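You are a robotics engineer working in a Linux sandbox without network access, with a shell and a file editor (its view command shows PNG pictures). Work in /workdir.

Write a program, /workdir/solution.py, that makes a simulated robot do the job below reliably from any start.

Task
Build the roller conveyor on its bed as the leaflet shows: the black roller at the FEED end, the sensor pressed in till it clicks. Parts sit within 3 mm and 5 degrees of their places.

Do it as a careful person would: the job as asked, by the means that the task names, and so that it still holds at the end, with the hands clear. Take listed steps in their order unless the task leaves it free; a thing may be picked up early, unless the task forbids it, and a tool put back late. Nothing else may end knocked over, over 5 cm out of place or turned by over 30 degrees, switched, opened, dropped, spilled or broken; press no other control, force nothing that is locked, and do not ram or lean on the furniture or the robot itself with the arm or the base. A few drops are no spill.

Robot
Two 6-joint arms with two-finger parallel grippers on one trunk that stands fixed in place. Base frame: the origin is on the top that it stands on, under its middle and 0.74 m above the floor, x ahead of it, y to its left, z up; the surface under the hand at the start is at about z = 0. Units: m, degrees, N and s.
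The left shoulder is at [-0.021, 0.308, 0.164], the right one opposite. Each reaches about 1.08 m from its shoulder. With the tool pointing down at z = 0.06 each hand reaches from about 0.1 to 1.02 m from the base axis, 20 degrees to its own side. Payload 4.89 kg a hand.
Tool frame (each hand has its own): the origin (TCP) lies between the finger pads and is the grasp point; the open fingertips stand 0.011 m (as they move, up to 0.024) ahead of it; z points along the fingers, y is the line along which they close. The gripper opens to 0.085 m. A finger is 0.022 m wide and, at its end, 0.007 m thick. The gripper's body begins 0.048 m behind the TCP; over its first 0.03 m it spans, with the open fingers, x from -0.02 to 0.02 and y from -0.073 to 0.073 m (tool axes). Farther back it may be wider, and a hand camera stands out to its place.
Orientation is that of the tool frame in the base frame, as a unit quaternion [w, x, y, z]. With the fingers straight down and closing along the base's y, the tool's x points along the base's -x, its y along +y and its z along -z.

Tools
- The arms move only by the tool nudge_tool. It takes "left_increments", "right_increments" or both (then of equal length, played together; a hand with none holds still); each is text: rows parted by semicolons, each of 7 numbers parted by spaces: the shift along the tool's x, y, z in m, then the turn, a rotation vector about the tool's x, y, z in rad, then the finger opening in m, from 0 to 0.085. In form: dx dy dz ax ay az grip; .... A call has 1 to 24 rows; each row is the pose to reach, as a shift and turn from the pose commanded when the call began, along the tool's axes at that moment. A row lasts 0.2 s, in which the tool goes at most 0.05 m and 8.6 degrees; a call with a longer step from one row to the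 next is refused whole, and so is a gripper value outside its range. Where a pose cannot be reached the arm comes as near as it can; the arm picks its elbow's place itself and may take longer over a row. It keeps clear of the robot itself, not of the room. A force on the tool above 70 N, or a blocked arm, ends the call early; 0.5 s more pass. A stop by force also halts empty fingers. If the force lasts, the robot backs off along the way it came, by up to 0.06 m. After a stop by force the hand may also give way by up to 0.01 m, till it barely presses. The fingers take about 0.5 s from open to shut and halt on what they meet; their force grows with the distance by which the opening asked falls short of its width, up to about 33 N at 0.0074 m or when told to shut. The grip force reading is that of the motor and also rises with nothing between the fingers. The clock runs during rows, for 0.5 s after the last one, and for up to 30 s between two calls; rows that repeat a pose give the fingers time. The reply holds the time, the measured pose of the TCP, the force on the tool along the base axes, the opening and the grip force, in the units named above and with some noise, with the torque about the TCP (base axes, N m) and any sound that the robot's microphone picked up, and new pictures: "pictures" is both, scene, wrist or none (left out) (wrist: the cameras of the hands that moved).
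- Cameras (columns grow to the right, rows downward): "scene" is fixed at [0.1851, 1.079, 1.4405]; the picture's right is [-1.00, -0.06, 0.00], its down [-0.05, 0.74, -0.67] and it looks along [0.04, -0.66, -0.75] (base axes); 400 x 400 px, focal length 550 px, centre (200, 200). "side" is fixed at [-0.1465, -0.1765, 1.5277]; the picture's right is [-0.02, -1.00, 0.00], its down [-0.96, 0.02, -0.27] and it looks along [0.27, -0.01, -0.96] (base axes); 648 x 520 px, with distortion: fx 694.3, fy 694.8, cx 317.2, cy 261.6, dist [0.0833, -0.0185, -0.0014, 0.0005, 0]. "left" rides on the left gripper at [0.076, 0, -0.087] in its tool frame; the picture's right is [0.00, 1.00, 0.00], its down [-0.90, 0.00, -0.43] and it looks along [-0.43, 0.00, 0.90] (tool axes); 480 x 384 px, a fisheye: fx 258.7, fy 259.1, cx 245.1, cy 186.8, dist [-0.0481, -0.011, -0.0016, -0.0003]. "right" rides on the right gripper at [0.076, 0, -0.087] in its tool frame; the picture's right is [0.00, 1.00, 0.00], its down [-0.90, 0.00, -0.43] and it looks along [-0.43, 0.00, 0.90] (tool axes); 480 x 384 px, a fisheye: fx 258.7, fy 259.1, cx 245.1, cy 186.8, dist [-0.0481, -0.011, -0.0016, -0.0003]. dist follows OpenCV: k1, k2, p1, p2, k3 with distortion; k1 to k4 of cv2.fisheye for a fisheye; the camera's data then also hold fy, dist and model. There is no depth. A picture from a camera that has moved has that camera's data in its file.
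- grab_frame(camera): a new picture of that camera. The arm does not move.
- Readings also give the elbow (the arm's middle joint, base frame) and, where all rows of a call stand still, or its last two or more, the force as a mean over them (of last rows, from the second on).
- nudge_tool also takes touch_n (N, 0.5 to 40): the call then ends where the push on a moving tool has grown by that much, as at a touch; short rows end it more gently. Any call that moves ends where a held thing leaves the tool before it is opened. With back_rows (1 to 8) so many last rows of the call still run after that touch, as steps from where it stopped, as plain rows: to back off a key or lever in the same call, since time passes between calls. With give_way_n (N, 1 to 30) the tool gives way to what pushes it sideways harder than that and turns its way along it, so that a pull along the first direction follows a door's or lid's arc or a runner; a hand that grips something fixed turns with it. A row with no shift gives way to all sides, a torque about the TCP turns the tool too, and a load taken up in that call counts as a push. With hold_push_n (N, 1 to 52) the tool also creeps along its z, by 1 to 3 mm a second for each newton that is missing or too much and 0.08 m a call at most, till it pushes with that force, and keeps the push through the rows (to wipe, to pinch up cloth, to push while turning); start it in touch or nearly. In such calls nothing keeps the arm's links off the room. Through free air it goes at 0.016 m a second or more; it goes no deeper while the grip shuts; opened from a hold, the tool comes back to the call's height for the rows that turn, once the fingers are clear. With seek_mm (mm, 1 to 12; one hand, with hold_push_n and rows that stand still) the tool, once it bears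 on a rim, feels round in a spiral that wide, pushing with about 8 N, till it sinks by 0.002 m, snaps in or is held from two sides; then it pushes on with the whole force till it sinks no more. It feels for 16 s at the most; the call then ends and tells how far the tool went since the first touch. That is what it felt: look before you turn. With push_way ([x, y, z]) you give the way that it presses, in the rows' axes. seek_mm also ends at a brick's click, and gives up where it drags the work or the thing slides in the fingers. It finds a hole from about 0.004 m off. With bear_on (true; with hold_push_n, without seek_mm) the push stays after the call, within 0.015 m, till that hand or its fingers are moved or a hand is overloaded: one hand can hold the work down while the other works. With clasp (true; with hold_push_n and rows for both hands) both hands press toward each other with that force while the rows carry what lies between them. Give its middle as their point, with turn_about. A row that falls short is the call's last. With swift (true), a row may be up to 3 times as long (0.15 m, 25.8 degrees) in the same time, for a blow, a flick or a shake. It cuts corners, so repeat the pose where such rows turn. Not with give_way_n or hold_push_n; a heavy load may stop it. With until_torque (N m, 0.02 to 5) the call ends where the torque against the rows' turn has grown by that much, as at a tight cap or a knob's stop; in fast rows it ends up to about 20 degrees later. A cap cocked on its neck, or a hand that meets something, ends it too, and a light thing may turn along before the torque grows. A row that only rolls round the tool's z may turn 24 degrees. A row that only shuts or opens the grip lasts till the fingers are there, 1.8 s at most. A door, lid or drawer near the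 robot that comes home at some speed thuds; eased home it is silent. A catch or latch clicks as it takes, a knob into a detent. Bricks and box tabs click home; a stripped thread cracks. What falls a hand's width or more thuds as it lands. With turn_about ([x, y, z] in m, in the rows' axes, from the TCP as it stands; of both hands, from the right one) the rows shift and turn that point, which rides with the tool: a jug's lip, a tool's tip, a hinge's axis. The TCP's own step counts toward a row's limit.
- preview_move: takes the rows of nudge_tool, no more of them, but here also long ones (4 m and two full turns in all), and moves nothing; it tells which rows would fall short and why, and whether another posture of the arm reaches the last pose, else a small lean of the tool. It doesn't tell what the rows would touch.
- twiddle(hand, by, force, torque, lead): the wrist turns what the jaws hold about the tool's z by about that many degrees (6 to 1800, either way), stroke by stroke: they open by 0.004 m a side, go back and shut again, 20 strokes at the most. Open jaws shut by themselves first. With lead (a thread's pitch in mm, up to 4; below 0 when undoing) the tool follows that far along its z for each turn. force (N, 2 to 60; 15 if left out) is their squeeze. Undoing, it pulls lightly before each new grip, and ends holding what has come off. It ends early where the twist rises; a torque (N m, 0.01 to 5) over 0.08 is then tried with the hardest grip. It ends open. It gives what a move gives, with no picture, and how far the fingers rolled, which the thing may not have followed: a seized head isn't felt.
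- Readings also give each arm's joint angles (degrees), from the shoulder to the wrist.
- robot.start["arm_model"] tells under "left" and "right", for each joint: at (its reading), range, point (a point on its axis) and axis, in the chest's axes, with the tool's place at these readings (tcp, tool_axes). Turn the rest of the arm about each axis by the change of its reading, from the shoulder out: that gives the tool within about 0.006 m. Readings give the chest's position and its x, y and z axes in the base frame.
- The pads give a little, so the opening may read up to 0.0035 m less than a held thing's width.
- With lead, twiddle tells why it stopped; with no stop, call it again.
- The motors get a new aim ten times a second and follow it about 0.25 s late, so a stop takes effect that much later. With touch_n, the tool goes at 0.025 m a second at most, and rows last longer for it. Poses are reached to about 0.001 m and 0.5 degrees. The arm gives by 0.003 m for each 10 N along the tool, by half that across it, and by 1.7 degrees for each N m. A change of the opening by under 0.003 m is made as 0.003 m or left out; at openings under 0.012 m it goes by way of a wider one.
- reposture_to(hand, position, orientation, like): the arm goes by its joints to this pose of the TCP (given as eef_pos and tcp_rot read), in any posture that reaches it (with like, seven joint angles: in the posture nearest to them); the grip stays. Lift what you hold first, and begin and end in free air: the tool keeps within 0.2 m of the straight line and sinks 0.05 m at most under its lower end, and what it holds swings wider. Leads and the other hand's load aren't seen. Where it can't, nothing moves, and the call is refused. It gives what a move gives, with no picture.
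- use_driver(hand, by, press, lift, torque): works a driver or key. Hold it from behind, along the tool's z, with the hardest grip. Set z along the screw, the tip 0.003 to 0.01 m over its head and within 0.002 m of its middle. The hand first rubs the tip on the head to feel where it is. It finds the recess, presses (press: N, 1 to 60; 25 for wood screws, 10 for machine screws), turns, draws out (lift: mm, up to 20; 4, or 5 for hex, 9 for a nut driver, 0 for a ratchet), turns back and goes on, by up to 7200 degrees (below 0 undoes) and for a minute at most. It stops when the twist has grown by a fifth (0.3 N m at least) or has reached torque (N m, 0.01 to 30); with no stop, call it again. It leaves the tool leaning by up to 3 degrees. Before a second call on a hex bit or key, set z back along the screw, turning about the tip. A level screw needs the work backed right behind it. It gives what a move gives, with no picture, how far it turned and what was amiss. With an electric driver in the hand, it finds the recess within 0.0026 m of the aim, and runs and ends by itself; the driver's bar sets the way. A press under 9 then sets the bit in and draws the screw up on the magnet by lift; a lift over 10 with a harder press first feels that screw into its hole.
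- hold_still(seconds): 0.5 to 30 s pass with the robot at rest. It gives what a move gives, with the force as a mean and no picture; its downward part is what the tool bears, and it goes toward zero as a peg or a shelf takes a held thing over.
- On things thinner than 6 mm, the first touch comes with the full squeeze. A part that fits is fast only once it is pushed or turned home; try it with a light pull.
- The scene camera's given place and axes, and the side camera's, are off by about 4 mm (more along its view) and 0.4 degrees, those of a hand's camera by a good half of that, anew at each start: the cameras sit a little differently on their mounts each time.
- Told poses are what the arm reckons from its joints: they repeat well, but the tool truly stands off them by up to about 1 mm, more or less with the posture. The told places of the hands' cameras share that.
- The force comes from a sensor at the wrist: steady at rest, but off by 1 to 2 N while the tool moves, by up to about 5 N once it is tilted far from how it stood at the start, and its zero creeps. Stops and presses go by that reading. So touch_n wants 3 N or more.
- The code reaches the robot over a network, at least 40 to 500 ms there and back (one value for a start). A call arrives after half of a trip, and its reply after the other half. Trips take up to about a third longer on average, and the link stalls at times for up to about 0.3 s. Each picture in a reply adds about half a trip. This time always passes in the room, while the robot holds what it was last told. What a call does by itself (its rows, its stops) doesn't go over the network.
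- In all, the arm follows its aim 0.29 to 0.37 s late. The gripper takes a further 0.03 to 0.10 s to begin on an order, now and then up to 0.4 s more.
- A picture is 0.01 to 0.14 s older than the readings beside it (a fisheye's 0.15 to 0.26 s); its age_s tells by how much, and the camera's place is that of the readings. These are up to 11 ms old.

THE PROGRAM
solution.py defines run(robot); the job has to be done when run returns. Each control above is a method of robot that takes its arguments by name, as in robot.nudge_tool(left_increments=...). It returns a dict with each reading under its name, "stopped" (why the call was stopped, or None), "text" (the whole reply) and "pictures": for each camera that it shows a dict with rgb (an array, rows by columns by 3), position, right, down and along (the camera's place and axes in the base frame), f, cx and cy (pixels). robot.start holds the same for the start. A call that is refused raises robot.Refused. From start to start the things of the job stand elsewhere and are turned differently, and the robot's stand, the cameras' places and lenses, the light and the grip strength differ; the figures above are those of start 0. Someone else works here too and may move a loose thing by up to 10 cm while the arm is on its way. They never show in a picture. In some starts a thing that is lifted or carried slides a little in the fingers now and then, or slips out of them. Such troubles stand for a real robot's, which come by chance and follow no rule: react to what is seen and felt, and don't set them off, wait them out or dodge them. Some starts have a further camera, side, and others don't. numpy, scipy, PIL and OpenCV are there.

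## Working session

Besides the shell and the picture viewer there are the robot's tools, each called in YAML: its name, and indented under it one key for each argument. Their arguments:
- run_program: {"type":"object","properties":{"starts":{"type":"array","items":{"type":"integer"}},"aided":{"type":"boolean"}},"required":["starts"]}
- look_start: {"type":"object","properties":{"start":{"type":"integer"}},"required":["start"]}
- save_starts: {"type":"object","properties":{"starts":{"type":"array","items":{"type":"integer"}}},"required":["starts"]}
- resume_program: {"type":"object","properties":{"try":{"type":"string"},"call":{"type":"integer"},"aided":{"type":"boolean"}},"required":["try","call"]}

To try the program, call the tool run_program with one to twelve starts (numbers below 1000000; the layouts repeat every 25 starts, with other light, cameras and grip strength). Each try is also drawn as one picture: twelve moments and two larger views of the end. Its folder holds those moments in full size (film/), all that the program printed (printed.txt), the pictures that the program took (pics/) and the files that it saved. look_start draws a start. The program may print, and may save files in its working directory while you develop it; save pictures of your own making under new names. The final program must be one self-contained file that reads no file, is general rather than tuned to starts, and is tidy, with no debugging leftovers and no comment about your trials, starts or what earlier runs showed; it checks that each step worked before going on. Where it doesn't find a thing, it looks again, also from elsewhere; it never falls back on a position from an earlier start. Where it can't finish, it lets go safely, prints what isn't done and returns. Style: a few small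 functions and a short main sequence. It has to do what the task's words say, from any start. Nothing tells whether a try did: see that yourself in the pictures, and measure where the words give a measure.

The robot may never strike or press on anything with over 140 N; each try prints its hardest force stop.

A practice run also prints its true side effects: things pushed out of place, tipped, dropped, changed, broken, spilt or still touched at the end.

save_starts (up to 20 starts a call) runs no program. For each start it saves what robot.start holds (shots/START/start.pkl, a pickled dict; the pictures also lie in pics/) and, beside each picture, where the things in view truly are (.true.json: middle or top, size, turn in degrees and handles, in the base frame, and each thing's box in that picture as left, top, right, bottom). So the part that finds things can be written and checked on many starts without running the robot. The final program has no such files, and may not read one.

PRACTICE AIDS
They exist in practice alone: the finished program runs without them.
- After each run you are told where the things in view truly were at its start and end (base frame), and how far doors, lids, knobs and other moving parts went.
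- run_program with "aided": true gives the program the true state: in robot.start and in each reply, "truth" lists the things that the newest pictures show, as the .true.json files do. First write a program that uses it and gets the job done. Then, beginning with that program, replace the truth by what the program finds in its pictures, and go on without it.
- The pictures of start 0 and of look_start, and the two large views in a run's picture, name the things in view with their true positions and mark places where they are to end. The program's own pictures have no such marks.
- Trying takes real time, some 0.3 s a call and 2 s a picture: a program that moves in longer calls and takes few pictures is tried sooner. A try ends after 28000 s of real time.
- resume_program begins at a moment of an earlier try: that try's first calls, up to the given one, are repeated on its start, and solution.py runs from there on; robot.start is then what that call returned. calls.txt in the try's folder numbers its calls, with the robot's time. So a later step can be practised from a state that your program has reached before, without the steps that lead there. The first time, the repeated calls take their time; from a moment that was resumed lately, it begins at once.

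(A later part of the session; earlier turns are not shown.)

```bash
cd /workdir && cat src/f_cell.py src/g_plan.py
```

```text
from e_vision import *


# ---------------------------------------------------------------- the workplace

KIT = {FRAME: 2, RAIL: 2, END_STOP: 1, ARCH: 1, BLACK_ROLLER: 1, SILVER_ROLLER: 5, SENSOR: 1}
ON_BARE_TABLE = RAIL, SENSOR
TABLE = blocks((-1000, 1500, -1500, 1500, -100, 0))
WALLS = blocks((410, 900, -1500, 1500, 0, 2000), (-1000, 900, -1200, -730, 0, 2000))
UNSEEN_ROOM = blocks((-500, 900, -1000, 1200, -50, 50), (560, 700, -600, 400, 0, 220),
                     (680, 900, -1000, 1200, 0, 1500), (-500, 900, -900, -640, 0, 1500))
TENT = blocks((-210, 210, 0, 300, -40, 0)).at(SHEET) + blocks((-210, 210, 120, 195, 0, 230))
HOME = 0.3
PARKS = {HOME: 0, 0.7: 0.2, 1.2: 0.3, 2.0: 0.6, -0.5: 1.5}  # headings for an idle arm, and their costs
STATIONS = (0.45, 0.38), (0.52, 0.33), (0.42, 0.42)


class Cell:
    """The two arms, their pictures, and where everything was last seen."""

    def __init__(self, robot):
        self.robot = robot
        self.arms = left, right = Arm(robot, "left"), Arm(robot, "right")
        left.other, right.other = right, left
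        self.views, self.loose, self.placed = [], [], []
        self.bed = self.leaflet = None
        self.bare_spots = []
        self.fallen = set()      # the kinds of which a part may lie askew
        self.tried = []          # the transfers that were tried for the present step,
        self.refuted = Solids()  # and the places where its part proved not to be
        self.random = np.random.default_rng(0)

    def parts(self, *but):
        """The bed and all parts that are known."""
        return [thing for thing in [self.bed, *self.loose, *self.placed] if thing not in but]

    def tent(self):
        return TENT.at(self.leaflet.pose)

    def things(self, *but):
        """The solids of everything on the table."""
        return self.tent() + joined(part.solids for part in self.parts(*but))

    def obstacles(self, *but, floor=0.0):
        if self.leaflet is None:
            return UNSEEN_ROOM
        room = TABLE.grown(floor) + WALLS.at(shift(*self.bed.pose[:2, 3]))
        return room + self.tent().grown(0.003) + joined(part.solids for part in self.parts(*but))

    def go(self, arm, goal, then=()):
        """Travels to a pose, well above the parts' low wooden holders; tells whether there was a way."""
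        held = arm.other.load.solids.at(arm.other.pose) if arm.other.load else Solids()
        return arm.travel(goal, self.obstacles(floor=HOLDER_HEIGHT) + held, then)

    def snap(self, arm):
        picture = self.robot.grab_frame(camera=arm.side)["pictures"][arm.side]
        self.views.append(View(picture, arm, (arm.body() + arm.other.body() + MAST).grown(0.001)))
        return self.views[-1]

    def heard(self, *words):
        return any(word in sound for word in words for arm in self.arms for sound in arm.sounds)

    def settle(self, part):
        """Counts a part as placed; once all of its kind are, any that still seem loose were mistaken."""
        self.placed.append(part)
        if sum(other.kind is part.kind for other in self.placed) == KIT[part.kind]:
            self.loose = [other for other in self.loose if other.kind is not part.kind]

    def note(self, parts):
        """Adds newly seen parts to the loose ones, as far as any of their kind are missing; returns those."""
        for part in parts:
            if sum(other.kind is part.kind for other in self.loose + self.placed) < KIT[part.kind]:
                self.loose.append(part)
        return [part for part in parts if part in self.loose]

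    def free_spots(self, part):
        """The bare spots of the table that have room for a part, the handiest first."""
        spots = [spot for spot in self.bare_spots if self.things(part).distance(spot) > part.kind.length / 2 + 0.03]
        return sorted(spots, key=lambda spot: np.linalg.norm(spot - self.bed.middle - [0.07, 0, 0]))

    def parks(self, arm):
        """The headings at which there is room to park an arm, each with its body there."""
        postures = [park_posture(arm, heading) for heading in PARKS]
        free = arm.gaps(postures, self.obstacles(), WIDE_OPEN)[1]
        return {heading: arm.body(posture) for heading, posture, gap in zip(PARKS, postures, free) if gap > 0.01}

    def park(self, arm, heading=HOME):
        """Takes an arm up and out of the way; tells whether there was a way."""
        goal, arm.parked = arm.tool(park_posture(arm, heading)), heading
        return pose_error(arm.pose, goal)[0] < 0.01 or self.go(arm, goal)

    def survey(self, height, ahead):
        """Pictures of the whole table, from two stations for each arm."""
        inner, outer = sorted(self.arms, key=lambda arm: abs(arm.pose[1, 3]))
        views = []
        for arm, y in (outer, 0.48), (inner, 0.16), (inner, 0.48), (outer, 0.16):
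            for reach in 0.21, -0.09:
                if self.go(arm, arm.aimed((ahead, y * arm.mirror, height), (ahead + reach, y * arm.mirror, 0))):
                    views.append(self.snap(arm))
        return views

    def calibrate(self, arm):
        """Measures how the camera really sits on its mount, and its white, from several rolls over the bed."""
        self.park(arm.other)
        posture = arm.solve(shift(*self.bed.pose[:2, 3], 0.19) @ turn("y", 180), strict=False)
        for roll in -2.3, -0.8, 0.8, 2.3:
            if self.go(arm, arm.tool([*posture[:5], roll])):
                self.snap(arm)
        views = [view for view in self.views if view.arm is arm]
        bed = shift(*self.bed.pose[:2, 3]) @ turn("z", heading_of(self.bed.pose))
        state, support, _ = fit_edges(
            BED, views, lambda state, view: inverse(view.tool @ arm.mount @ twist(state[6:])) @ bed @ twist(state[:6]),
            [0.01, 0.01, 1e-6, 1e-6, 1e-6, 0.05, 0.003, 0.003, 0.004, 0.005, 0.005, 0.005],
            reaches=(8, 6, 4, 3, 2, 1.5, 1.5, 1.5))
        if support < 0.5:
            raise Setback(f"the {arm.side} camera cannot be checked on the bed")
        arm.camera_error, self.bed.pose = twist(state[6:]), bed @ twist(state[:6])
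        bare = apply(self.bed.pose, np.linspace((-0.06, 0, 0.012), (0.06, 0, 0.012), 30))
        arm.white = np.median([sample(view.image, view.pixels(bare)) for view in views[-3:]], axis=(0, 1))
        for view in views:
            view.evidence.clear()

    def explore(self):
        """Finds the bed, the leaflet and the parts."""
        for arm in self.arms:
            arm.glide(shift(z=max(0.36 - arm.pose[2, 3], 0.001)) @ arm.pose)
        for station in STATIONS:
            self.survey(*station)
            beds = find(BED, 1, self.views, (0.05, 0.6, -0.6, 0.6))
            leaflets = find(LEAFLET, 1, self.views, (0.25, 0.8, -0.7, 0.7))
            if beds and leaflets:
                self.bed, self.leaflet = beds[0], leaflets[0]
                break
        else:
            raise Setback("the bed and the leaflet are not in sight")
        self.loose = find(ARCH, 1, self.views, self.table_area())
        for arm in sorted(self.arms, key=lambda arm: abs(arm.pose[1, 3])):
            self.calibrate(arm)
        self.loose, self.leaflet = [], refit(self.leaflet, nearest_views(self.views, self.leaflet.middle, 16))
        fixtures = self.tent().grown(0.01) + self.bed.solids.grown(0.015)
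        for kind, count in KIT.items():
            self.loose += find(kind, count, self.views, self.table_area(), self.loose, fixtures)
        self.bare_spots = [part.middle for part in self.loose if part.kind in ON_BARE_TABLE]

    def table_area(self, spot=(0, 0), reach=2.0):
        """The bounds (x0, x1, y0, y1) of the table, as far as it is within reach of a spot."""
        x, y = self.bed.pose[:2, 3]
        return (*np.clip([spot[0] - reach, spot[0] + reach], x - 0.36, x + 0.42),
                *np.clip([spot[1] - reach, spot[1] + reach], y - 0.72, y + 0.72))

    def aims(self, arm, point, distance):
        """The tool poses, each with its posture, from which an arm can see a point without touching anything."""
        aims = [shift(*point) @ turn("z", yaw) @ turn(axis, tilt) @ turn("y", 180) @ shift(-0.03, 0, -distance)
                for yaw in range(0, 360, 45) for axis, tilt in
                (("y", 0), ("y", -25), ("y", 20), ("x", 30), ("x", -30), ("y", -45), ("x", 55), ("x", -55))]
        aims = [(aim, arm.solve(aim)) for aim in aims if arm.solve(aim) is not None]
        if not aims:
            return []
        if not arm.other.load:
            self.park(arm.other)
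        own, free = arm.gaps([posture for _, posture in aims], self.obstacles(), arm.opening, other=arm.other.body())
        blockers = arm.other.body() + arm.foot + MAST + self.things().grown(-0.004).above(point[2] + 0.03)
        return [(aim, posture) for (aim, posture), gap in zip(aims, np.minimum(own, free))
                if gap > 0.02 and not blockers.hides((aim @ arm.mount)[:3, 3], point[None])[0]]

    def look_at(self, point, count=2, distance=0.13, along=UP, facing=None):
        """Pictures of a point by a free hand: from one of the directions facing it, or else well apart across a line."""
        def cost(arm, aim, posture):
            eye = (aim @ arm.mount)[:3, 3]
            worth = min([np.linalg.norm(np.cross(eye - view.pose[:3, 3], along)) for view in views] + [0.12])
            if facing is not None:
                worth = 0.5 * np.max(facing @ unit(eye - point))
            return (lean(aim) / 35) ** 2 + np.abs(posture - arm.posture).max() / 4 - worth / 0.04

        views = []
        for arm in sorted(self.arms, key=lambda arm: abs(np.linalg.norm(arm.shoulder - point) - 0.42)):
            aims = self.aims(arm, point, distance) if len(views) < count and not arm.load else []
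            for _ in range(min(len(aims), 5)):
                aims.sort(key=lambda entry: cost(arm, *entry))
                if len(views) < count and self.go(arm, aims.pop(0)[0]):
                    views.append(self.snap(arm))
        return views


def park_posture(arm, heading):
    return np.array([heading * arm.mirror, -0.25, 1.6, 0, 0, 0])
from f_cell import *


# ---------------------------------------------------------------- choosing a grasp

STANDOFF = 0.045
HEADROOM = 0.012
LIFT = 0.006    # more headroom after a pick
SLIDE = 0.025   # and over a seat, as a part may have slid in the fingers
AS_IT_IS = [np.eye(4)]


@dataclass
class Transfer:
    """How one arm takes a part from one place to another."""
    arm: Arm
    grasp: np.ndarray    # the tool in the part's axes
    twin: np.ndarray     # the part in its new place's axes
    start: np.ndarray    # the tool where it takes the part
    end: np.ndarray      # and where it leaves it
    width: float
    depth: float         # of the fingertips, past the point that they pinch
    opening: float       # of the fingers, on the way in
    release: float       # and on the way out
    park: float          # the heading of the other arm meanwhile

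    def resembles(self, other):
        distance, angle = pose_error(self.start, other.start)
        return self.arm is other.arm and distance < 0.012 and angle < 20 and pose_error(self.end, other.end)[1] < 50


def rolled_up(part):
    """The turns about a roller's own axis at which it may be taken; for other parts, no turn."""
    if part.kind.solids is not ROLLER_SHAPE:
        return AS_IT_IS
    upright = np.degrees(np.arctan2(-part.pose[2, 1], part.pose[2, 2]))
    return [turn("x", upright + roll) for roll in (0, -15, 15, -30, 30, -45, 45)]


def strain(posture):
    """A cost for a far-turned wrist, and for an elbow that is stretched or folded."""
    return abs(posture[5]) / 8 + abs(posture[2] - 2) ** 2 / 2


def clearance(arm, tool, rise, obstacles, width):
    """The widest safe opening at a tool pose, the postures on the ways in and out, and a cost; or None."""
    tools = [tool, tool @ shift(z=-0.015), tool @ shift(z=-STANDOFF), shift(z=rise / 2) @ tool, shift(z=rise) @ tool]
    postures = [arm.solve(pose) for pose in tools]
    if any(posture is None for posture in postures):
        return None
    for spare, need in (0.022, 0.002), (0.012, 0.002), (0.007, 0.001), (0.0045, -0.0005):
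        opening = min(width + spare, WIDE_OPEN)
        own, free = arm.gaps(postures, obstacles, opening)
        if own.min() < -0.01 or free.min() < -0.012:
            return None
        if own.min() > 0.006 and free[:3].min() > need:
            return opening, postures, 0.4 * ramp(free[:3].min(), 0.003, 0)
    return None


def crowding(own):
    """A cost for coming so near the robot itself that it may refuse."""
    return 3 * ramp(own.min(), 0.028, 0.012)


def parking(arm, postures, opening, parks):
    """A cost, and the heading at which the other arm stands clearest of some postures."""
    costs = {None: np.inf}
    for park, body in parks.items():
        own = arm.gaps(postures, Solids(), opening, other=body)[0]
        costs[park] = PARKS[park] + crowding(own) if own.min() > 0.006 else np.inf
        if crowding(own) == 0:
            break
    return min(costs.values()), min(costs, key=costs.get)


def transfers(cell, part, place, twins, arms):
    """The workable ways to carry a part to a place, about the best first."""
    options = []
    for (cost, grasp, *pinch), roll in itertools.product(part.kind.grasps, rolled_up(part)):
        start = part.pose @ roll @ grasp
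        for arm in arms if lean(start) < 62 else ():
            first = arm.solve(start)
            for twin in twins if first is not None else ():
                end = place @ twin @ grasp
                last = arm.solve(end) if lean(end) < 92 else None
                if last is not None:
                    effort = cost + lean(start) / 25 + lean(end) / 35 + strain(first) + strain(last)
                    options.append((effort, arm, roll @ grasp, twin @ inverse(roll), start, end, *pinch))
    around, rise, ready = cell.obstacles(part), part.kind.entry + HEADROOM, []
    at_start, parks = around + part.solids + part.footing, {arm: cell.parks(arm.other) for arm in arms}
    for cost, arm, grasp, twin, start, end, width, depth in sorted(options, key=lambda option: option[0]):
        while ready and ready[0][0] < cost:
            yield ready.pop(0)[1]
        take = clearance(arm, start, rise, at_start, width)
        leave = take and clearance(arm, end, rise, around + part.kind.solids.at(place @ twin), width)
        risk, park = parking(arm, take[1] + leave[1], take[0], parks[arm]) if leave else (np.inf, None)
        if risk < np.inf:
            transfer = Transfer(arm, grasp, twin, start, end, width, depth, take[0], leave[0], park)
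            bisect.insort(ready, (cost + take[2] + leave[2] + risk, transfer), key=lambda entry: entry[0])
    yield from (transfer for _, transfer in ready)


def passable(cell, part, transfer):
    """Whether the part, once lifted, has a clear way to above its new place."""
    arm, rise = transfer.arm, part.kind.entry + HEADROOM
    return any(arm.paths(arm.solve(shift(z=rise + LIFT) @ transfer.start),
                         arm.solve(shift(z=rise + SLIDE) @ transfer.end),
                         cell.obstacles(part, floor=HOLDER_HEIGHT), transfer.width,
                         part.kind.solids.at(inverse(transfer.grasp)),
                         arm.other.body(park_posture(arm.other, transfer.park))))


def unlike(transfers, known, count):
    """Up to so many transfers that resemble none of the known ones, to which they are added."""
    for transfer in itertools.islice((new for new in transfers if not any(map(new.resembles, known))), count):
        known.append(transfer)
        yield transfer


def ways(cell, part, place, tried):
    """The transfers to a place that differ from those tried, and for which the way is clear."""
    options = unlike(transfers(cell, part, place, part.kind.twins, cell.arms), tried, 16)
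    return (transfer for transfer in options if passable(cell, part, transfer))


def stopovers(cell, part, seat):
    """Transfers that put a part down on the bare table, so that it can go to its seat from there; and where."""
    kind, spots = part.kind, cell.free_spots(part)
    for (rest, _), yaw, spot in itertools.product(kind.rests[::-1], (180, 135, 225, 90, 270, 45, 315, 0), spots):
        turned = Thing(kind, turn("z", yaw) @ rest)
        stand = shift(*(spot - turned.middle)[:2], -turned.lowest) @ turned.pose
        if any(ways(cell, Thing(kind, stand), seat, [])):
            yield from ((transfer, stand @ transfer.twin) for transfer in ways(cell, part, stand, []))


def meeting(cell, kind, give, take):
    """A pose in the air, low and if possible not over the bed, at which two hands can both hold a part; or None."""
    options = []
    for yaw, roll in itertools.product(range(0, 360, 30), (-60, -40, -20, 20, 40, 60)):
        tilted = turn("z", yaw) @ turn("x", roll)
        if max(lean(tilted @ give.grasp), lean(tilted @ take.grasp)) < 75:
            for spot in itertools.product((0.2, 0.28, 0.36, 0.44), np.linspace(-0.3, 0.3, 7), (0.11, 0.17, 0.24)):
                pose = shift(*spot) @ tilted
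                postures = [hold.arm.solve(pose @ hold.grasp @ shift(z=-back))
                            for hold in (give, take) for back in (0, STANDOFF)]
                if all(posture is not None for posture in postures):
                    over_bed = ramp(cell.bed.solids.distance(np.array(spot) * [1, 1, 0]), 0.12, 0)
                    options.append((sum(map(strain, postures)) / 2 + 12 * spot[2] + 2 * over_bed, pose, postures))
    obstacles = cell.obstacles(floor=HOLDER_HEIGHT)
    for _, pose, postures in sorted(options, key=lambda option: option[0]):
        gaps = (hold.arm.gaps(mine, obstacles, hold.opening, other=other.arm.solids(theirs, other.opening))
                for hold, mine, other, theirs in ((give, postures[:2], take, postures[2]),
                                                  (take, postures[2:], give, postures[0])))
        if (obstacles + MAST).distance(apply(pose, kind.core)).min() > 0.035 and all(np.min(gap) > 0.02 for gap in gaps):
            return pose
    return None


def handovers(cell, part, seat):
    """For a long part that lies the wrong way up: one hand's grasp, the other's, and where they meet."""
    kind = part.kind
    for giver in sorted(cell.arms, key=lambda arm: abs(np.linalg.norm(arm.shoulder - part.middle) - 0.42)):
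        takes = [take for twin in kind.twins
                 for take in unlike(transfers(cell, Thing(kind, seat @ twin), seat, [twin], [giver.other]), [], 12)]
        for give in unlike(transfers(cell, part, part.pose, AS_IT_IS, [giver]), cell.tried, 4):
            hand = (hand_solids(give.opening) + finger_solids(give.opening)).at(give.grasp)
            apart = [take for take in takes
                     if hand.distance(apply(take.grasp, hand_points(take.opening)[0])).min() > ARM_MARGIN + 0.028]
            for take in sorted(apart, key=lambda take: abs(take.grasp[0, 3]) / 0.04 + lean(take.grasp) / 20)[:3]:
                pose = meeting(cell, kind, give, take)
                if pose is not None:
                    yield give, take, pose
                    break
```

```bash
cd /workdir && cat src/h_find.py src/i_hands.py
```

```text
from g_plan import *


# ---------------------------------------------------------------- finding a loose part

UNSEEN_END = 0.12  # the redness granted to an end of the sensor that no picture shows


def confirmed(thing, view, screens):
    """Whether a view shows the thing where it is thought to be."""
    support = refit(thing, [view], screens, FIXED, reaches=(2,)).support
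    share = colour_share(thing, [view], screens)
    log(f"    confirm {thing.kind.name} support {support:.2f} share {share:.2f}")  # dev
    return support > 0.6 or share > thing.kind.least_share and support > (0.1 if share > 0.9 else 0.25)


def laid_flat(part):
    """The part as it would lie on the table, on the face that is most nearly down."""
    axis = np.argmax(np.abs(part.pose[2, :3]))
    face = part.pose[:3, axis] * np.sign(part.pose[2, axis])
    level = Thing(part.kind, twist([*part.middle, *np.cross(face, UP)]) @ shift(*-part.middle) @ part.pose)
    return Thing(part.kind, shift(z=-level.lowest) @ level.pose, flat=True)


def best_lookalike(part, screens):
    """Of the poses that look much like a part's, turned or shifted along it, the one its pictures bear out best."""
    kind, views, middle = part.kind, part.views, shift(*part.kind.core.mean(0))
    starts = [Thing(kind, part.pose @ middle @ twin @ inverse(middle)) for twin in kind.lookalikes]
    if kind in ON_BARE_TABLE and part.lowest < 0.008:
        starts += [laid_flat(start) for start in [part, *starts]]
    fits = [part] + [refit(start, views, screens, spread=(0.005, 0.005, 0.003, 0.04, 0.04, 0.3),
                           reaches=(10, 8, 6, 4, 3, 2, 1.5, 1.5)) for start in starts]
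    fits = [refit(Thing(kind, fit.pose @ shift(x * MM), flat=fit.flat), views, screens, reaches=(3, 2, 1.5, 1.5))
            for fit in fits for x in range(-12, 13, 2)]
    best = max(fits, key=lambda fit: fit.support + 0.18 * fit.flat)
    log("    lookalikes", show(part.pose, best.pose), f"{part.support:.2f} {best.support:.2f}", best.flat)  # dev
    return best


def on_the_frames(cell, kind, views):
    """Guesses for a roller that fell on the conveyor, where it is hard to tell from those in their seats."""
    return [Thing(kind, cell.bed.pose @ shift(x * MM, 0, 0.065) @ turn("z", 90), 0.4, views)
            for x in range(-110, 111, 10) if kind in cell.fallen and kind.solids is ROLLER_SHAPE]


def look_round(cell, guess, distance):
    """The parts of a guess's kind that new pictures from that distance show; the sure and near ones first."""
    kind, spot, reach = guess.kind, guess.middle, 0.2 + distance / 3
    views = cell.look_at(spot, distance=distance, along=guess.pose[:3, 0])
    parts = [part for part in cell.parts(guess) if part.kind is not SENSOR]
    hunches = [hunch for hunch in on_the_frames(cell, kind, views) if np.linalg.norm(hunch.middle - spot) < reach]
    found = find(kind, 2, views, cell.table_area(spot, reach), parts, cell.tent(), kind in cell.fallen, hunches)
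    found = [part for part in found if part.support > 0.55 or sunk_in(cell.refuted, part) < 0.3]
    log("    look", kind.name, np.round(spot, 3), round(distance, 2), len(views),  # dev
        [(np.round(part.middle, 3).tolist(), round(float(part.support), 2)) for part in found])  # dev
    return sorted(found, key=lambda part: np.linalg.norm(part.middle - spot) / 2 - min(part.support, 0.6))


def inspect(cell, guess):
    """Measures a part from close by, and follows it up if it has moved. None if it is gone."""
    for _ in range(3):
        found = look_round(cell, guess, 0.11 + guess.kind.length / 3)
        if found and np.linalg.norm(found[0].middle - guess.middle) < 0.045:
            cell.note([part for part in found[1:] if part.support > 0.55])
            return best_lookalike(found[0], cell.things(guess))
        cell.refuted += guess.solids
        if not any(part.support > 0.55 for part in found) and guess in cell.loose:
            found = look_round(cell, guess, 0.3) or found
        if not found:
            return None
        guess.pose = found[0].pose
    return None


def redness(pose, view):
    """How much redder than the rest of the sensor's top face its middle looks, or None where the view hides it."""
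    points = apply(pose, np.mgrid[-6:7:2, -6:7:2, 15:16].reshape(3, -1).T * MM)
    pixels = view.pixels(points)
    if unit(view.pose[:3, 3] - points.mean(0)) @ pose[:3, 2] < 0.3 or sample(view.clear, pixels).min() < 1:
        return None
    red, green, _ = (sample(view.image, pixels) / view.arm.white).T
    return np.ptp(np.percentile(green / (red + 0.01), (10, 90)))


def find_dot(cell, sensor):
    """Turns the sensor's pose so that its z axis points to the end with the red dot; tells whether there is one."""
    ends, reds = [sensor.pose, sensor.pose @ turn("x", 180)], []
    for end in ends:
        if end[2, 2] > -0.5 and all(redness(end, view) is None for view in sensor.views):
            sensor.views = sensor.views + cell.look_at(sensor.middle, 1, facing=[unit(end[:3, 2] + 1.2 * UP)])
        seen = [red for red in (redness(end, view) for view in sensor.views) if red is not None]
        reds.append(max(seen, default=UNSEEN_END))
        log("    dot", seen)  # dev
        if reds[-1] > 0.25:
            break
    sensor.pose = ends[np.argmax(reds)]
    return max(reds) >= UNSEEN_END and reds != [UNSEEN_END] * 2


def sightings(cell, kind):
    """Where parts of a kind were last seen, and then, if none of those remains, where a search shows them."""
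    last_seen = [part for part in cell.loose if part.kind is kind]
    start, (x0, x1, y0, y1) = (last_seen or [cell.bed])[0].middle, cell.table_area()
    yield from last_seen
    spots = itertools.product(np.linspace(x0 + 0.15, x1 - 0.17, 3), np.linspace(y0 + 0.17, y1 - 0.1, 6), [0])
    for spot in sorted(spots, key=lambda spot: np.linalg.norm(spot - start)):
        if not any(part.kind is kind for part in cell.loose):
            guess = Thing(kind, shift(*spot + cell.random.uniform(-0.06, 0.06, 3) * [1, 1, 0]))
            yield from look_round(cell, guess, cell.random.uniform(0.2, 0.3))


def loose_parts(cell, kind):
    """The loose parts of a kind, each freshly measured."""
    for guess in sightings(cell, kind):
        part = inspect(cell, guess)
        cell.loose = [other for other in cell.loose if other is not guess]
        if part and (kind is not SENSOR or find_dot(cell, part)):
            cell.loose = [part] + [other for other in cell.loose if sunk_in(part.solids, other) < 0.3]
            yield part
        elif part:
            cell.refuted += part.solids
from h_find import *


# ---------------------------------------------------------------- picking and seating

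PADS = shift(z=0.012)
BITE = 0.003  # the fingers go at least this far past the middle of a part, unless they touch something
BETWEEN_PADS = blocks((-10, 10, 0, 0, -12, 22)).skin(0.003)[0]
PIVOTS = 0, -6, 6, -13, 13, -21, 21, -30, 30, -40, 40, -50, 50


def fall_angle(tool):
    """Degrees, about the closing axis, from the fingers' direction to the way a load would slide."""
    return np.degrees(np.arctan2(-tool[2, 0], -tool[2, 2]))


def fit_load(load, views, fall, drop=0.0, pitch=0.0, reaches=(4, 3, 2, 1.5)):
    """The load, in the tool's axes, fitted to views after a slide between the pads; the first is the hand's own."""
    axes = PADS @ turn("y", fall)
    rest = shift(z=drop) @ turn("y", pitch) @ inverse(axes) @ load.pose
    spread = (0.0004, 0.0004, 0.001, 0.005, 0.01, 0.008) if len(views) == 1 else (0.002, 0.0004, 0.002, 0.005, 0.04, 0.008)
    state, support, evidence = fit_edges(
        load.kind, views, lambda state, view: inverse(view.pose) @ views[0].tool @ axes @ twist(state) @ rest,
        spread, reaches=reaches)
    return Thing(load.kind, axes @ twist(state) @ rest, support, views, evidence)


def locate_load(load, views, drops, pitches):
    """Where some views show the load in the fingers; the less change that takes, the likelier."""
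    tool = views[0].tool
    falls = [fall_angle(tool)]
    falls += [fall for fall in (fall_angle(last.tool) for last in load.views[:1]) if abs(fall - falls[0]) > 20]

    def merit(entry):
        fall, fit = entry
        slide = offset(PADS @ turn("y", fall), fit.pose @ inverse(load.pose) @ PADS @ turn("y", fall))
        doubt = (0.06 * ramp(np.linalg.norm(slide[:3]), 0.0005, 0.003) + 0.1 * ramp(-slide[2], 0.001, 0.004)
                 + 0.15 * ramp(abs(slide[4]), 0.01, 0.05)) / len(views)
        share = colour_share(Thing(load.kind, tool @ fit.pose), views) if load.kind.colour in HUES else 1
        pinched = fit.solids.distance(BETWEEN_PADS).min() < 0.001
        return (fit.evidence + 50) * (fit.support + 1) * (1 - doubt) * share ** 2 * pinched

    fits = sorted(((fall, fit_load(load, views, fall, drop * MM, pitch, (5, 3, 2)))
                   for fall in falls for drop in drops for pitch in pitches), key=merit)
    fits = [(fall, fit_load(fit, views, fall, reaches=(3, 2, 1.5))) for fall, fit in fits[-6:]]
    best = max((falls[0], fit_load(load, views, falls[0])), *fits, key=merit)[1]
    log("    in hand", show(PADS, best.pose @ inverse(load.pose) @ PADS),  # dev
        f"support {best.support:.2f} evidence {best.evidence:.0f} views {len(views)}")  # dev
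    return best


def measure_load(cell, arm):
    """Measures the load with the hand's own camera, and notes whether that leaves any doubt."""
    before, arm.load = arm.load, locate_load(arm.load, [cell.snap(arm)], range(-3, 43, 3), (0, -3, 3))
    arm.unsure |= arm.load.support < 0.4 or np.linalg.norm(arm.load.middle - before.middle) > 0.004


def check_load(cell, arm):
    """Measures the load; if it has slid or is hard to make out, the other hand looks at it from the side."""
    measure_load(cell, arm)
    if arm.unsure:
        heading, sides = arm.other.parked, unit(np.outer((1, -1), arm.pose[:3, 1]) + 0.6 * UP)
        looks = (cell.look_at(apply(arm.pose, arm.load.middle) - 0.02 * UP, 1, distance, facing=sides)
                 for distance in (0.15, 0.21, 0.28))
        views = next(filter(None, looks), [])
        cell.park(arm.other, heading)
        if views:
            arm.load = locate_load(arm.load, arm.load.views + views, range(-16, 37, 4), PIVOTS)
            arm.unsure = arm.load.support < 0.4


def grip(cell, part, transfer):
    """From just short of the part: checks that it is still there, and closes the fingers on it."""
    arm, view, screens = transfer.arm, cell.snap(transfer.arm), cell.things(part)
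    seen = refit(part, [view, *part.views], screens, spread=(0.003, 0.003, 0.002, 0.03, 0.03, 0.04))
    log("    hover", show(part.pose, seen.pose), f"support {seen.support:.2f}")  # dev
    if not confirmed(seen, view, screens):
        cell.refuted += part.solids
        raise Setback(f"the {part.kind.name} is no longer where it was seen")
    part.pose = seen.pose
    grasp = part.pose @ transfer.grasp
    goal = grasp @ shift(z=max(BITE - transfer.depth, 0))
    if arm.glide(grasp @ shift(z=-0.03), touch_n=6) or arm.glide(goal, stride=0.005, touch_n=6):
        log("    touched", show(grasp, arm.pose), arm.force, transfer.depth)  # dev
        arm.glide(arm.pose @ shift(z=fingertip(transfer.opening) - fingertip(transfer.width) - 0.0002))
    if offset(arm.pose, grasp)[2] < transfer.depth + 0.001:
        arm.set_grip(0)
    log("    grip", arm.opening, show(grasp, arm.pose), arm.force)  # dev
    if not transfer.width - 0.004 < arm.opening < transfer.width + 0.002:
        let_go(arm, transfer.opening)
        cell.fallen.add(part.kind)
        cell.refuted += part.solids
        raise Setback(f"the fingers did not get hold of the {part.kind.name}")
    miss = offset(arm.pose, grasp)
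    arm.load, arm.held = Thing(part.kind, shift(miss[0], 0, miss[2]) @ inverse(transfer.grasp)), arm.opening
    arm.origin, arm.unsure = [(arm.pose, part.lowest)], False


def approach(cell, part, transfer):
    """Brings the open hand to just short of its grasp; tells whether there was a way."""
    grasp = part.pose @ transfer.grasp
    transfer.arm.set_grip(transfer.opening)
    return cell.go(transfer.arm, grasp @ shift(z=-STANDOFF), then=[grasp])


def fetch(cell, part, transfer):
    """Takes up a loose part and measures it in the fingers; tells whether there was a way to it."""
    arm = transfer.arm
    log(f"  {arm.side} lean {lean(part.pose @ transfer.grasp):.0f}", transfer.opening, transfer.release, transfer.park,  # dev
        np.round(transfer.grasp[:3, 3], 3))  # dev
    if not cell.park(arm.other, transfer.park) or not approach(cell, part, transfer):
        return False
    grip(cell, part, transfer)
    cell.loose.remove(part)
    for hand in cell.arms:
        hand.sounds.clear()
    arm.glide(shift(z=part.kind.entry + HEADROOM + LIFT) @ arm.pose, stride=0.008)
    measure_load(cell, arm)
    return True


def let_go(arm, opening):
    arm.load = None
    arm.set_grip(opening)
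    arm.glide(arm.pose @ shift(z=-STANDOFF), stride=0.015)


def hand_over(cell, give, take, pose):
    """Carries the load to a pose in the air, where the other hand takes it."""
    giver, taker = give.arm, take.arm
    if not cell.go(giver, pose @ inverse(giver.load.pose)):
        raise Setback("there is no way to the handover")
    measure_load(cell, giver)
    part = Thing(giver.load.kind, giver.pose @ giver.load.pose, views=giver.load.views)
    if not approach(cell, part, take):
        raise Setback("the other hand finds no way to the handover")
    grip(cell, part, take)
    taker.origin = []
    let_go(giver, give.opening)
    cell.park(giver, take.park)
    measure_load(cell, taker)


def hover(cell, arm, goal):
    """Carries the load to just above where a tool pose would put it; tells whether there was a way."""
    return cell.go(arm, shift(z=arm.load.kind.entry + HEADROOM + SLIDE) @ goal, then=[goal])


def lower(arm, goal):
    """Lowers the load until it bears, feeling round if that is on a rim; tells whether it got into its seat."""
    entry = arm.load.kind.entry
    bears = (arm.glide(shift(z=entry + 0.004) @ goal, stride=0.004, touch_n=6)
             or arm.glide(shift(z=-0.012) @ goal, stride=0.002, touch_n=6))
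    log("    lowered", np.round((arm.pose[:3, 3] - goal[:3, 3]) * 1000, 1), arm.force)  # dev
    if arm.pose[2, 3] > goal[2, 3] + 0.003:
        arm.press(10)
        log("    pressed", np.round((arm.pose[:3, 3] - goal[:3, 3]) * 1000, 1), arm.force)  # dev
    if goal[2, 3] + 0.65 * entry < arm.pose[2, 3] < goal[2, 3] + entry + 0.004:
        arm.press(10, seek_mm=4)
        log("    sought", np.round((arm.pose[:3, 3] - goal[:3, 3]) * 1000, 1), arm.force, pose_error(arm.pose, goal)[1])  # dev
    return bears and arm.pose[2, 3] < goal[2, 3] + 0.65 * entry


def realign(cell, views, screens=Solids()):
    """Corrects the pose of the bed, with all that stands on it, from some views."""
    things = [cell.bed, *cell.placed]
    screens = screens + joined(part.solids for part in cell.loose)
    seen = refit(Thing(Group(things), np.eye(4)), views, screens, LEVEL, reaches=(6, 4, 3, 2, 1.5))
    log("    bed", show(cell.bed.pose, seen.pose @ cell.bed.pose), f"{seen.support:.2f}")  # dev
    if seen.support > 0.55:
        for thing in things:
            thing.pose = seen.pose @ thing.pose


def seat_load(cell, step, arm, twin):
    """Carries the load to its seat and sets it in."""
    def goal():
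        return step.seat(cell) @ twin @ inverse(arm.load.pose)

    for _ in range(4):
        if not hover(cell, arm, goal()):
            break
        check_load(cell, arm)
        realign(cell, arm.load.views[:1], arm.load.solids.at(arm.pose))
        if arm.load.support < 0.2 or not hover(cell, arm, goal()):
            break
        above = arm.pose[2, 3]
        if lower(arm, goal()):
            return
        arm.unsure = True
        arm.glide(shift(z=above - arm.pose[2, 3]) @ arm.pose, stride=0.006)
    raise Setback(f"the {step.kind.name} does not go into its seat")


def put_down(cell, arm, places):
    """Sets the load down at the first of some places in reach, each a tool pose over a floor height, or else here."""
    kind = arm.load.kind

    def goal(tool, floor):
        return shift(z=floor - Thing(kind, tool @ arm.load.pose).lowest) @ tool

    place = next((place for place in places if hover(cell, arm, goal(*place))), None) or (arm.pose, 0)
    lower(arm, goal(*place))
    cell.fallen.add(kind)
    cell.loose.insert(0, Thing(kind, arm.pose @ arm.load.pose))
    let_go(arm, arm.held + 0.012)


def is_at(cell, part, views):
    """Whether the views show a part within tolerance of its pose."""
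    seen = refit(part, views, cell.things(part), spread=(0.0015, 0.0015, 0.001, 0.01, 0.01, 0.01))
    error = np.linalg.norm(apply(seen.pose, part.kind.core) - apply(part.pose, part.kind.core), axis=1).max()
    log("    placed", part.kind.name, show(part.pose, seen.pose), f"{error * 1000:.1f} support {seen.support:.2f}")  # dev
    return seen.support > 0.55 and error < 0.0035


def check_seated(cell, step, arm, twin):
    """Looks at a part that was let go of; it counts as placed only if it is seen in its seat."""
    part = Thing(step.kind, step.seat(cell) @ twin)
    for look in (lambda: [cell.snap(arm)]), (lambda: cell.look_at(part.middle, distance=0.18)):
        views = look()
        realign(cell, views, part.solids)
        part.pose = step.seat(cell) @ twin
        if is_at(cell, part, views):
            cell.settle(refit(part, views, cell.things(), np.divide(LEVEL, 3), reaches=(3, 2, 1.5)))
            return
    cell.loose.insert(0, part)
    cell.fallen.add(step.kind)
    raise Setback(f"the {step.kind.name} is not in its seat")


def press_home(cell, sensor):
    """Bears on the sensor's top with closed fingers, harder and harder, until it clicks."""
    top = shift(*apply(sensor.pose, (0, 0, 0.015)))
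    tools = [(arm, top @ turn("z", heading_of(sensor.pose) + yaw) @ turn("y", 180) @ shift(z=-fingertip(0)))
             for arm in cell.arms for yaw in (0, 90, 180, 270)]
    tools = [(arm, tool) for arm, tool in tools if arm.solve(tool) is not None]
    for arm, tool in sorted(tools, key=lambda entry: strain(entry[0].solve(entry[1]))):
        cell.park(arm.other)
        if cell.go(arm, shift(z=0.03) @ tool, then=[tool]):
            arm.set_grip(0)
            arm.glide(shift(z=-0.004) @ tool, stride=0.003, touch_n=5)
            for force in 15, 22, 29, 36, 43:
                if not cell.heard("snap", "click"):
                    arm.press(force)
            arm.glide(shift(z=STANDOFF) @ tool, stride=0.008)
            break
    if not cell.heard("snap", "click"):
        raise Setback("the sensor has not clicked")
```

```bash
cd /workdir && cat src/e_vision.py
```

```text
from b_parts import *
from d_motion import *


# ---------------------------------------------------------------- seeing

FIXED = [1e-6] * 6                                 # spreads for a fit that only checks a pose,
LEVEL = (0.0015, 0.0015, 1e-4, 5e-4, 5e-4, 0.005)  # and for one that may shift it a little over the table


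def ramp(values, low, high):
    return np.clip((values - low) / (high - low), 0, 1)


class View:
    """A picture from a hand camera, with the pixels that the robot covers marked."""

    def __init__(self, picture, arm, blockers):
        self.arm, self.tool = arm, arm.pose
        self.centre = np.array([picture["cx"], picture["cy"]])
        self.focal = np.array([picture["f"], picture["fy"]])
        self.lens = np.r_[picture["dist"][3::-1], 1]
        self.image = cv2.GaussianBlur(picture["rgb"].astype(np.float32), (0, 0), 0.7)
        self.clear = self.uncovered(blockers)
        self.evidence = {}

    @property
    def pose(self):
        return self.tool @ self.arm.mount @ self.arm.camera_error

    def uncovered(self, blockers):
        height, width = self.image.shape[:2]
        flat = (np.mgrid[1.5:height:4, 1.5:width:4][::-1].reshape(2, -1).T - self.centre) / self.focal
        table = np.linspace(0, 1.4, 50)
        angle = np.interp(np.hypot(*flat.T), table * np.polyval(self.lens, table ** 2), table)
        rays = np.c_[unit(flat) * np.sin(angle)[:, None], np.cos(angle)] @ self.pose[:3, :3].T
        eye = self.pose[:3, 3]
        ends = eye + rays * (eye[2] - 0.02) / np.maximum(-rays[:, 2:], 0.2)
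        apart = [Solids(*solid) for solid in blockers if Solids(*solid).distance(eye) > 0.005]
        clear = (angle < 0.98) & ~joined(apart).hides(eye, ends)
        clear = cv2.erode(np.float32(clear).reshape(height // 4, -1), np.ones((3, 3)))
        return cv2.resize(clear, (width, height), interpolation=cv2.INTER_NEAREST)

    def project(self, points):
        """Pixels of points given in the camera's axes."""
        radius = np.hypot(points[..., 0], points[..., 1]) + 1e-9
        angle = np.minimum(np.arctan2(radius, points[..., 2]), 1.4)
        scale = angle * np.polyval(self.lens, angle ** 2) / radius
        return points[..., :2] * scale[..., None] * self.focal + self.centre

    def pixels(self, points):
        return self.project(apply(inverse(self.pose), points))

    def shows(self, colour):
        """For each pixel, from 0 to 1, how much it looks like a part of that colour."""
        if colour not in self.evidence:
            self.evidence[colour] = np.float32(colour_evidence(self.image / self.arm.white, colour))
        return self.evidence[colour]


def sample(image, pixels):
    """Image values at a list or a table of pixels; zero outside."""
    if pixels.size == 0:
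        return np.zeros(pixels.shape[:-1] + image.shape[2:])
    values = cv2.remap(image, np.float32(pixels if pixels.ndim == 3 else pixels[None]), None, cv2.INTER_LINEAR)
    return values if pixels.ndim == 3 else values[0]


HUES = {"blue": (229, 14, 0.3), "yellow": (49, 7, 0.4), "orange": (19, 7, 0.48), "red": (0, 7, 0.3)}


def colour_evidence(image, colour):
    hue, saturation, value = cv2.split(cv2.cvtColor(np.float32(image), cv2.COLOR_RGB2HSV))
    if colour in HUES:
        middle, width, palest = HUES[colour]
        off = np.abs((hue - middle + 180) % 360 - 180)
        return ramp(off, width + 4, width) * ramp(saturation, palest, palest + 0.12)
    grey = ramp(saturation, 0.35, 0.15)
    return {"black": ramp(value, 0.6, 0.35) * ramp(saturation, 0.45, 0.25),
            "vivid": cv2.dilate(ramp(saturation, 0.56, 0.62), np.ones((7, 7))),
            "silver": grey * ramp(np.log(value + 0.01), -1.0, 0.7),
            "white": grey * ramp(np.log(value + 0.01), -0.4, 0.5),
            "ink": ramp(np.log(image.min(2) + 0.01), 0, -1.4)}[colour]


def find_edges(view, pixels, normals, reach, shiny):
    """How far along each normal the likeliest edge lies, and its contrast; on shiny parts hue counts most."""
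    steps = np.arange(-reach - 1.5, reach + 1.51, 0.5)
    profile = sample(view.image, pixels[:, None] + steps[:, None] * normals[:, None])
    change = profile[:, 2:] - profile[:, :-2]
    if shiny:
        change = 2.5 * change - 2 * change.mean(2, keepdims=True)
    slope = np.linalg.norm(change, axis=2) / np.sqrt(profile[:, 1:-1].sum(2) + 30)
    before, peak, after = slope[:, :-2], slope[:, 1:-1], slope[:, 2:]
    steps = steps[2:-2]
    merit = np.minimum(peak, 1.5) * np.exp(-(steps / reach) ** 2) * (peak >= before) * (peak > after)
    best = np.arange(len(pixels)), merit.argmax(1)
    bend = np.minimum(before[best] - 2 * peak[best] + after[best], -1e-6)
    return steps[best[1]] + np.clip(0.25 * (before[best] - after[best]) / bend, -0.5, 0.5), peak[best] * (merit[best] > 0)


def visible_edges(kind, view, in_camera, screens):
    """The edge points of a part that a view shows, and the piece of edge that each stands for."""
    eye = inverse(in_camera)[:3, 3]
    points, ways = kind.outline(eye)
    seen = sample(view.clear, view.project(apply(in_camera, points))) > 0.99
    seen &= np.abs(np.sum(unit(points - eye) * unit(ways), axis=1)) < 0.97
    points, ways = points[seen], ways[seen]
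    screens = screens.at(inverse(view.pose @ in_camera)) + kind.solids + (kind.marks or Solids())
    seen = ~screens.hides(eye, points)
    return points[seen], ways[seen]


def fit_edges(kind, views, in_camera, spread, screens=Solids(), reaches=(6, 4, 3, 2, 1.5, 1.5)):
    """Finds the parameters for which in_camera(parameters, view) lays the part's edges on the pictures'.

    The parameters start at zero, give or take the spread. Returns them; the share of edges found, in which
    the few across a long part count as much as the many along it; and the pixels of edge found, less those missed.
    """
    state, spread, shiny = np.zeros(len(spread)), np.asarray(spread), kind is SILVER_ROLLER
    for stage, reach in enumerate(reaches):
        if stage % 3 == 0:
            edges = [visible_edges(kind, view, in_camera(state, view), screens) for view in views]
        rows = []
        for view, (points, ways) in zip(views, edges):
            if len(points) > 5:
                pose = in_camera(state, view)
                pixels = view.project(apply(pose, points))
                tangents = (view.project(apply(pose, points + ways * 0.05)) - pixels) / 0.05
                normals = unit(tangents)[:, ::-1] * [1, -1]
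                moved = np.array([apply(in_camera(state + step, view), points) for step in np.diag(spread) * 0.01])
                rows.append((np.sum((view.project(moved) - pixels) * normals, axis=2).T * 100,
                             *find_edges(view, pixels, normals, reach, shiny),
                             np.abs(unit(ways)[:, 0]) < 0.5, np.linalg.norm(tangents, axis=1)))
        if sum(len(row[0]) for row in rows) < 20:
            return state, 0.0, 0.0
        slopes, misses, contrasts, across, lengths = map(np.concatenate, zip(*rows))
        step = np.zeros(len(state))
        for _ in range(4):
            weights = ramp(contrasts, 0.15, 0.8) / (1 + ((misses - slopes @ step) / (0.3 * reach)) ** 2) / reach ** 2
            step = np.linalg.solve(slopes.T * weights @ slopes + np.eye(len(state)),
                                   slopes.T * weights @ misses - state / spread)
        state = state + step * spread
    misses, sharp = np.abs(misses - slopes @ step), ramp(contrasts, 0.15, 0.45)
    found = (misses < 1) * sharp
    shares = [(found[group].sum() + found.mean()) / (group.sum() + 1) for group in (across, ~across)]
    fit_edges.last = misses, sharp, contrasts, lengths, across  # dev
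    return state, np.sqrt(np.prod(shares)), lengths @ (sharp / (1 + (misses / 0.7) ** 2) - 0.3)


@dataclass(eq=False)
class Thing:
    """A part, or a fixture, where it was last seen."""
    kind: Kind
    pose: np.ndarray
    support: float = 0.0            # the share of its edges that the pictures bore out
    views: list = field(default_factory=list)
    evidence: float = 0.0           # and how many pixels of edge speak for it
    flat: bool = False              # whether it is known to lie flat on the table

    @property
    def solids(self):
        return (self.kind.solids + (self.kind.marks or Solids())).at(self.pose)

    @property
    def middle(self):
        return apply(self.pose, self.kind.core.mean(0))

    @property
    def lowest(self):
        return apply(self.pose, self.kind.core)[:, 2].min() - 1.5 * MM

    @property
    def footing(self):
        """The holder that it must be lying on, if it is off the table."""
        return blocks((-60, 60, -60, 60, -10, min(self.lowest, HOLDER_HEIGHT) / MM - 1)).at(shift(*self.middle[:2]))


class Group:
    """Things that are fitted together, as one rigid part."""
    marks = None

    def __init__(self, things):
        self.things = things
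        self.solids = joined(thing.solids for thing in things)
        self.core = np.array([thing.middle for thing in things])

    def outline(self, eye):
        lines = [(thing.pose, *thing.kind.outline(apply(inverse(thing.pose), eye))) for thing in self.things]
        return (np.concatenate([apply(pose, points) for pose, points, _ in lines]),
                np.concatenate([ways @ pose[:3, :3].T for pose, _, ways in lines]))


def plan_view(views, colour, points):
    """A colour's evidence on a level grid, averaged over the views that see each point."""
    total, weights = np.full(points.shape[:2], 0.002), np.full(points.shape[:2], 0.01)
    for view in views:
        pixels, eye = view.pixels(points), view.pose[:3, 3]
        seen, evidence = sample(view.clear, pixels), sample(view.shows(colour), pixels)
        if colour in GREYS:
            seen *= 1 - sample(view.shows("vivid"), pixels)
            disc = cv2.getStructuringElement(cv2.MORPH_ELLIPSE, (13, 13))
            evidence = np.clip(3 * cv2.morphologyEx(np.maximum(evidence, seen < 0.9), cv2.MORPH_TOPHAT, disc), 0, 1)
        weight = seen * (eye[2] / np.linalg.norm(points - eye, axis=2)) ** 4 / eye[2]
        total += weight * evidence
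        weights += weight
    return np.float32(total / weights)


def candidates(kind, views, area, lifts):
    """Guesses within an area (x0, x1, y0, y1), so high off the table, where templates match; the best first."""
    y, x = np.mgrid[area[2]:area[3]:CELL, area[0]:area[1]:CELL]
    found = []
    for (rest, templates), lift in itertools.product(kind.templates, lifts):
        plans = {height: plan_view(views, kind.colour, np.stack([x, y, np.full_like(x, height + lift)], -1))
                 for height in templates}
        size = len(next(iter(templates.values())))
        symmetric = all(np.allclose(t, t[::-1, ::-1], atol=1e-5) for t in templates.values())
        yaws = np.arange(-110, -69, 4) if kind is LEAFLET else np.arange(0, 180 if symmetric else 360, 270 / size)
        best, best_yaw = np.zeros(x.shape, np.float32), np.zeros(x.shape)
        for yaw in yaws:
            spin = cv2.getRotationMatrix2D((size // 2, size // 2), -yaw, 1)
            match = sum(cv2.filter2D(plans[height], -1, cv2.warpAffine(template, spin, (size, size)),
                                     borderType=cv2.BORDER_REPLICATE) for height, template in templates.items())
            best_yaw[match > best] = yaw
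            best = np.maximum(best, match)
        peaks = (best == cv2.dilate(best, np.ones((11, 11)))) & (best > 0.08)
        found += [Thing(kind, shift(x[k], y[k], lift) @ turn("z", best_yaw[k]) @ rest, best[k])
                  for k in zip(*np.nonzero(peaks))]
    for guess in sorted(found, key=lambda guess: -guess.support):
        guess.views = nearest_views(views, guess.middle, 8)
        yield guess


def refit(thing, views, screens=Solids(), spread=(0.005, 0.005, 0.003, 0.04, 0.04, 0.08), **options):
    """The thing with its pose fitted to the views."""
    pivot = shift(*thing.middle)
    rest = inverse(pivot) @ thing.pose
    state, support, evidence = fit_edges(
        thing.kind, views, lambda state, view: inverse(view.pose) @ pivot @ twist(state) @ rest,
        np.where([0, 0, *[thing.flat] * 3, 0], 1e-6, spread), screens, **options)
    return Thing(thing.kind, pivot @ twist(state) @ rest, support, views, evidence, thing.flat)


def in_sight(thing, view, screens):
    """The pixels of those points on a thing that a view shows."""
    points = apply(thing.pose, thing.kind.core)
    pixels = view.pixels(points)
    return pixels[(sample(view.clear, pixels) > 0.99) & ~screens.hides(view.pose[:3, 3], points)]


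def colour_share(thing, views, screens=Solids()):
    """How much of the thing's visible surface has its colour."""
    values = np.concatenate([sample(view.shows(thing.kind.colour), in_sight(thing, view, screens)) for view in views]
                            or [[]])
    return values.sum() / (len(values) + 5)


def credit(thing, parts, screens):
    """From 0 to 1, how far a fit can be trusted: two views must show the thing, and not the parts it would hide."""
    sizes = sorted([0, 0] + [len(in_sight(thing, view, screens)) for view in thing.views])
    near, against = [part for part in parts if part.solids.distance(thing.middle) < 0.08], 0
    if near:
        behind = refit(Thing(Group(near), np.eye(4)), thing.views, spread=LEVEL, reaches=(4, 2, 1.5))
        bare, covered = (refit(behind, thing.views, cover, FIXED, reaches=(1.5,)).evidence
                         for cover in (Solids(), thing.solids.grown(0.0015)))
        against = max(bare - covered, 0)
    return (ramp(sizes[-2] / len(thing.kind.core), -0.3, 0.45).clip(0.6)
            * ramp(thing.evidence - against, 0, 0.6 * abs(thing.evidence) + 15))


def nearest_views(views, point, count):
    """The closest views that have a clear sight of the point's surroundings."""
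    around = point + 0.03 * np.array([[0, 0, 0], [1, 0, 0], [-1, 0, 0], [0, 1, 0], [0, -1, 0]])
    views = [view for view in views if sample(view.clear, view.pixels(around)).mean() > 0.3]
    return sorted(views, key=lambda view: np.linalg.norm(view.pose[:3, 3] - point))[:count]


def fit_askew(guess, views, screens):
    """The best fit of a thing that may lean on something, from starts that are tilted along it and across it."""
    points = apply(guess.pose, guess.kind.core) - guess.middle
    along = np.linalg.svd(points[:, :2], full_matrices=False)[2][0]
    axes = shift(*guess.middle) @ turn("z", np.degrees(np.arctan2(along[1], along[0])))
    starts = [axes @ turn("y", pitch) @ turn("x", roll) @ inverse(axes) @ guess.pose
              for pitch in (0, -8, 8, -18, 18) for roll in ((0, -22, 22) if guess.kind.edges[0].size else (0,))]
    fits = [refit(Thing(guess.kind, pose), views, screens, (0.008, 0.008, 0.008, 0.1, 0.1, 0.1),
                  reaches=(12, 9, 7, 5, 3, 2, 1.5)) for pose in starts]
    return max(fits, key=lambda fit: fit.support + colour_share(fit, views, screens) / 2 - 10 * max(-fit.lowest, 0))


def sunk_in(solids, thing):
    """How much of a thing lies inside some solids."""
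    return np.mean(solids.distance(apply(thing.pose, thing.kind.core)) < 0)


def is_new(thing, known, kin):
    """Whether it lies outside the known solids, and not in each view right in front of a part of its kind."""
    points = apply(thing.pose, thing.kind.core)
    eyes = [view.pose[:3, 3] for view in thing.views]
    return sunk_in(known, thing) < 0.15 and any(kin.hides(eye, eye + 3 * (points - eye)).mean() < 0.7 for eye in eyes)


def is_borne(thing, props, slack):
    """Whether it lies as low as on a holder, or else on one of the props, give or take a slack."""
    under = apply(thing.pose, thing.kind.core) - 0.005 * UP
    return thing.lowest < HOLDER_HEIGHT + slack or props.distance(under).min() < slack


def find(kind, count, views, area, parts=(), barred=Solids(), fallen=False, hunches=()):
    """Up to so many things of a kind, the surest first, apart from some known parts and barred solids.

    Fallen things may lie askew, and on those parts. Hunches are further guesses to try.
    """
    props, kin = joined(part.solids for part in parts), joined(part.solids for part in parts if part.kind is kind)
    known, found, things = props + barred, [], []

    def possible(thing, slack):
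        return is_borne(thing, props, slack) and is_new(thing, known, kin.grown(MM))

    def guesses(lifts, spare):
        return itertools.islice((guess for guess in candidates(kind, views, area, lifts) if possible(guess, 0.012)),
                                count * len(kind.templates) + spare)

    fits = [(guess, refit(guess, guess.views, known)) for guess in guesses([0], 4)]
    fits += [(guess, refit(guess, views, known, reaches=(9, 6, 4, 3, 2, 1.5))) for guess in hunches]
    if fallen:
        fits += [(guess, fit_askew(guess, guess.views, known)) for guess in guesses(np.arange(0, 0.08, 0.013), 6)]
    for guess, thing in fits:
        share = colour_share(thing, thing.views, known)
        if thing.support > 0.35 and share > kind.least_share and possible(thing, 0.003):
            thing.support *= 1 if kind.marks or kind.colour in HUES else credit(thing, parts, known)
            found.append((thing.support + (guess.support if kind.colour in GREYS else share), thing))
    for _, thing in sorted(found, key=lambda entry: -entry[0]):
        if thing.support > 0.35 and not sunk_in(joined(other.solids for other in things), thing):
            things.append(thing)
    return things[:count]
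```

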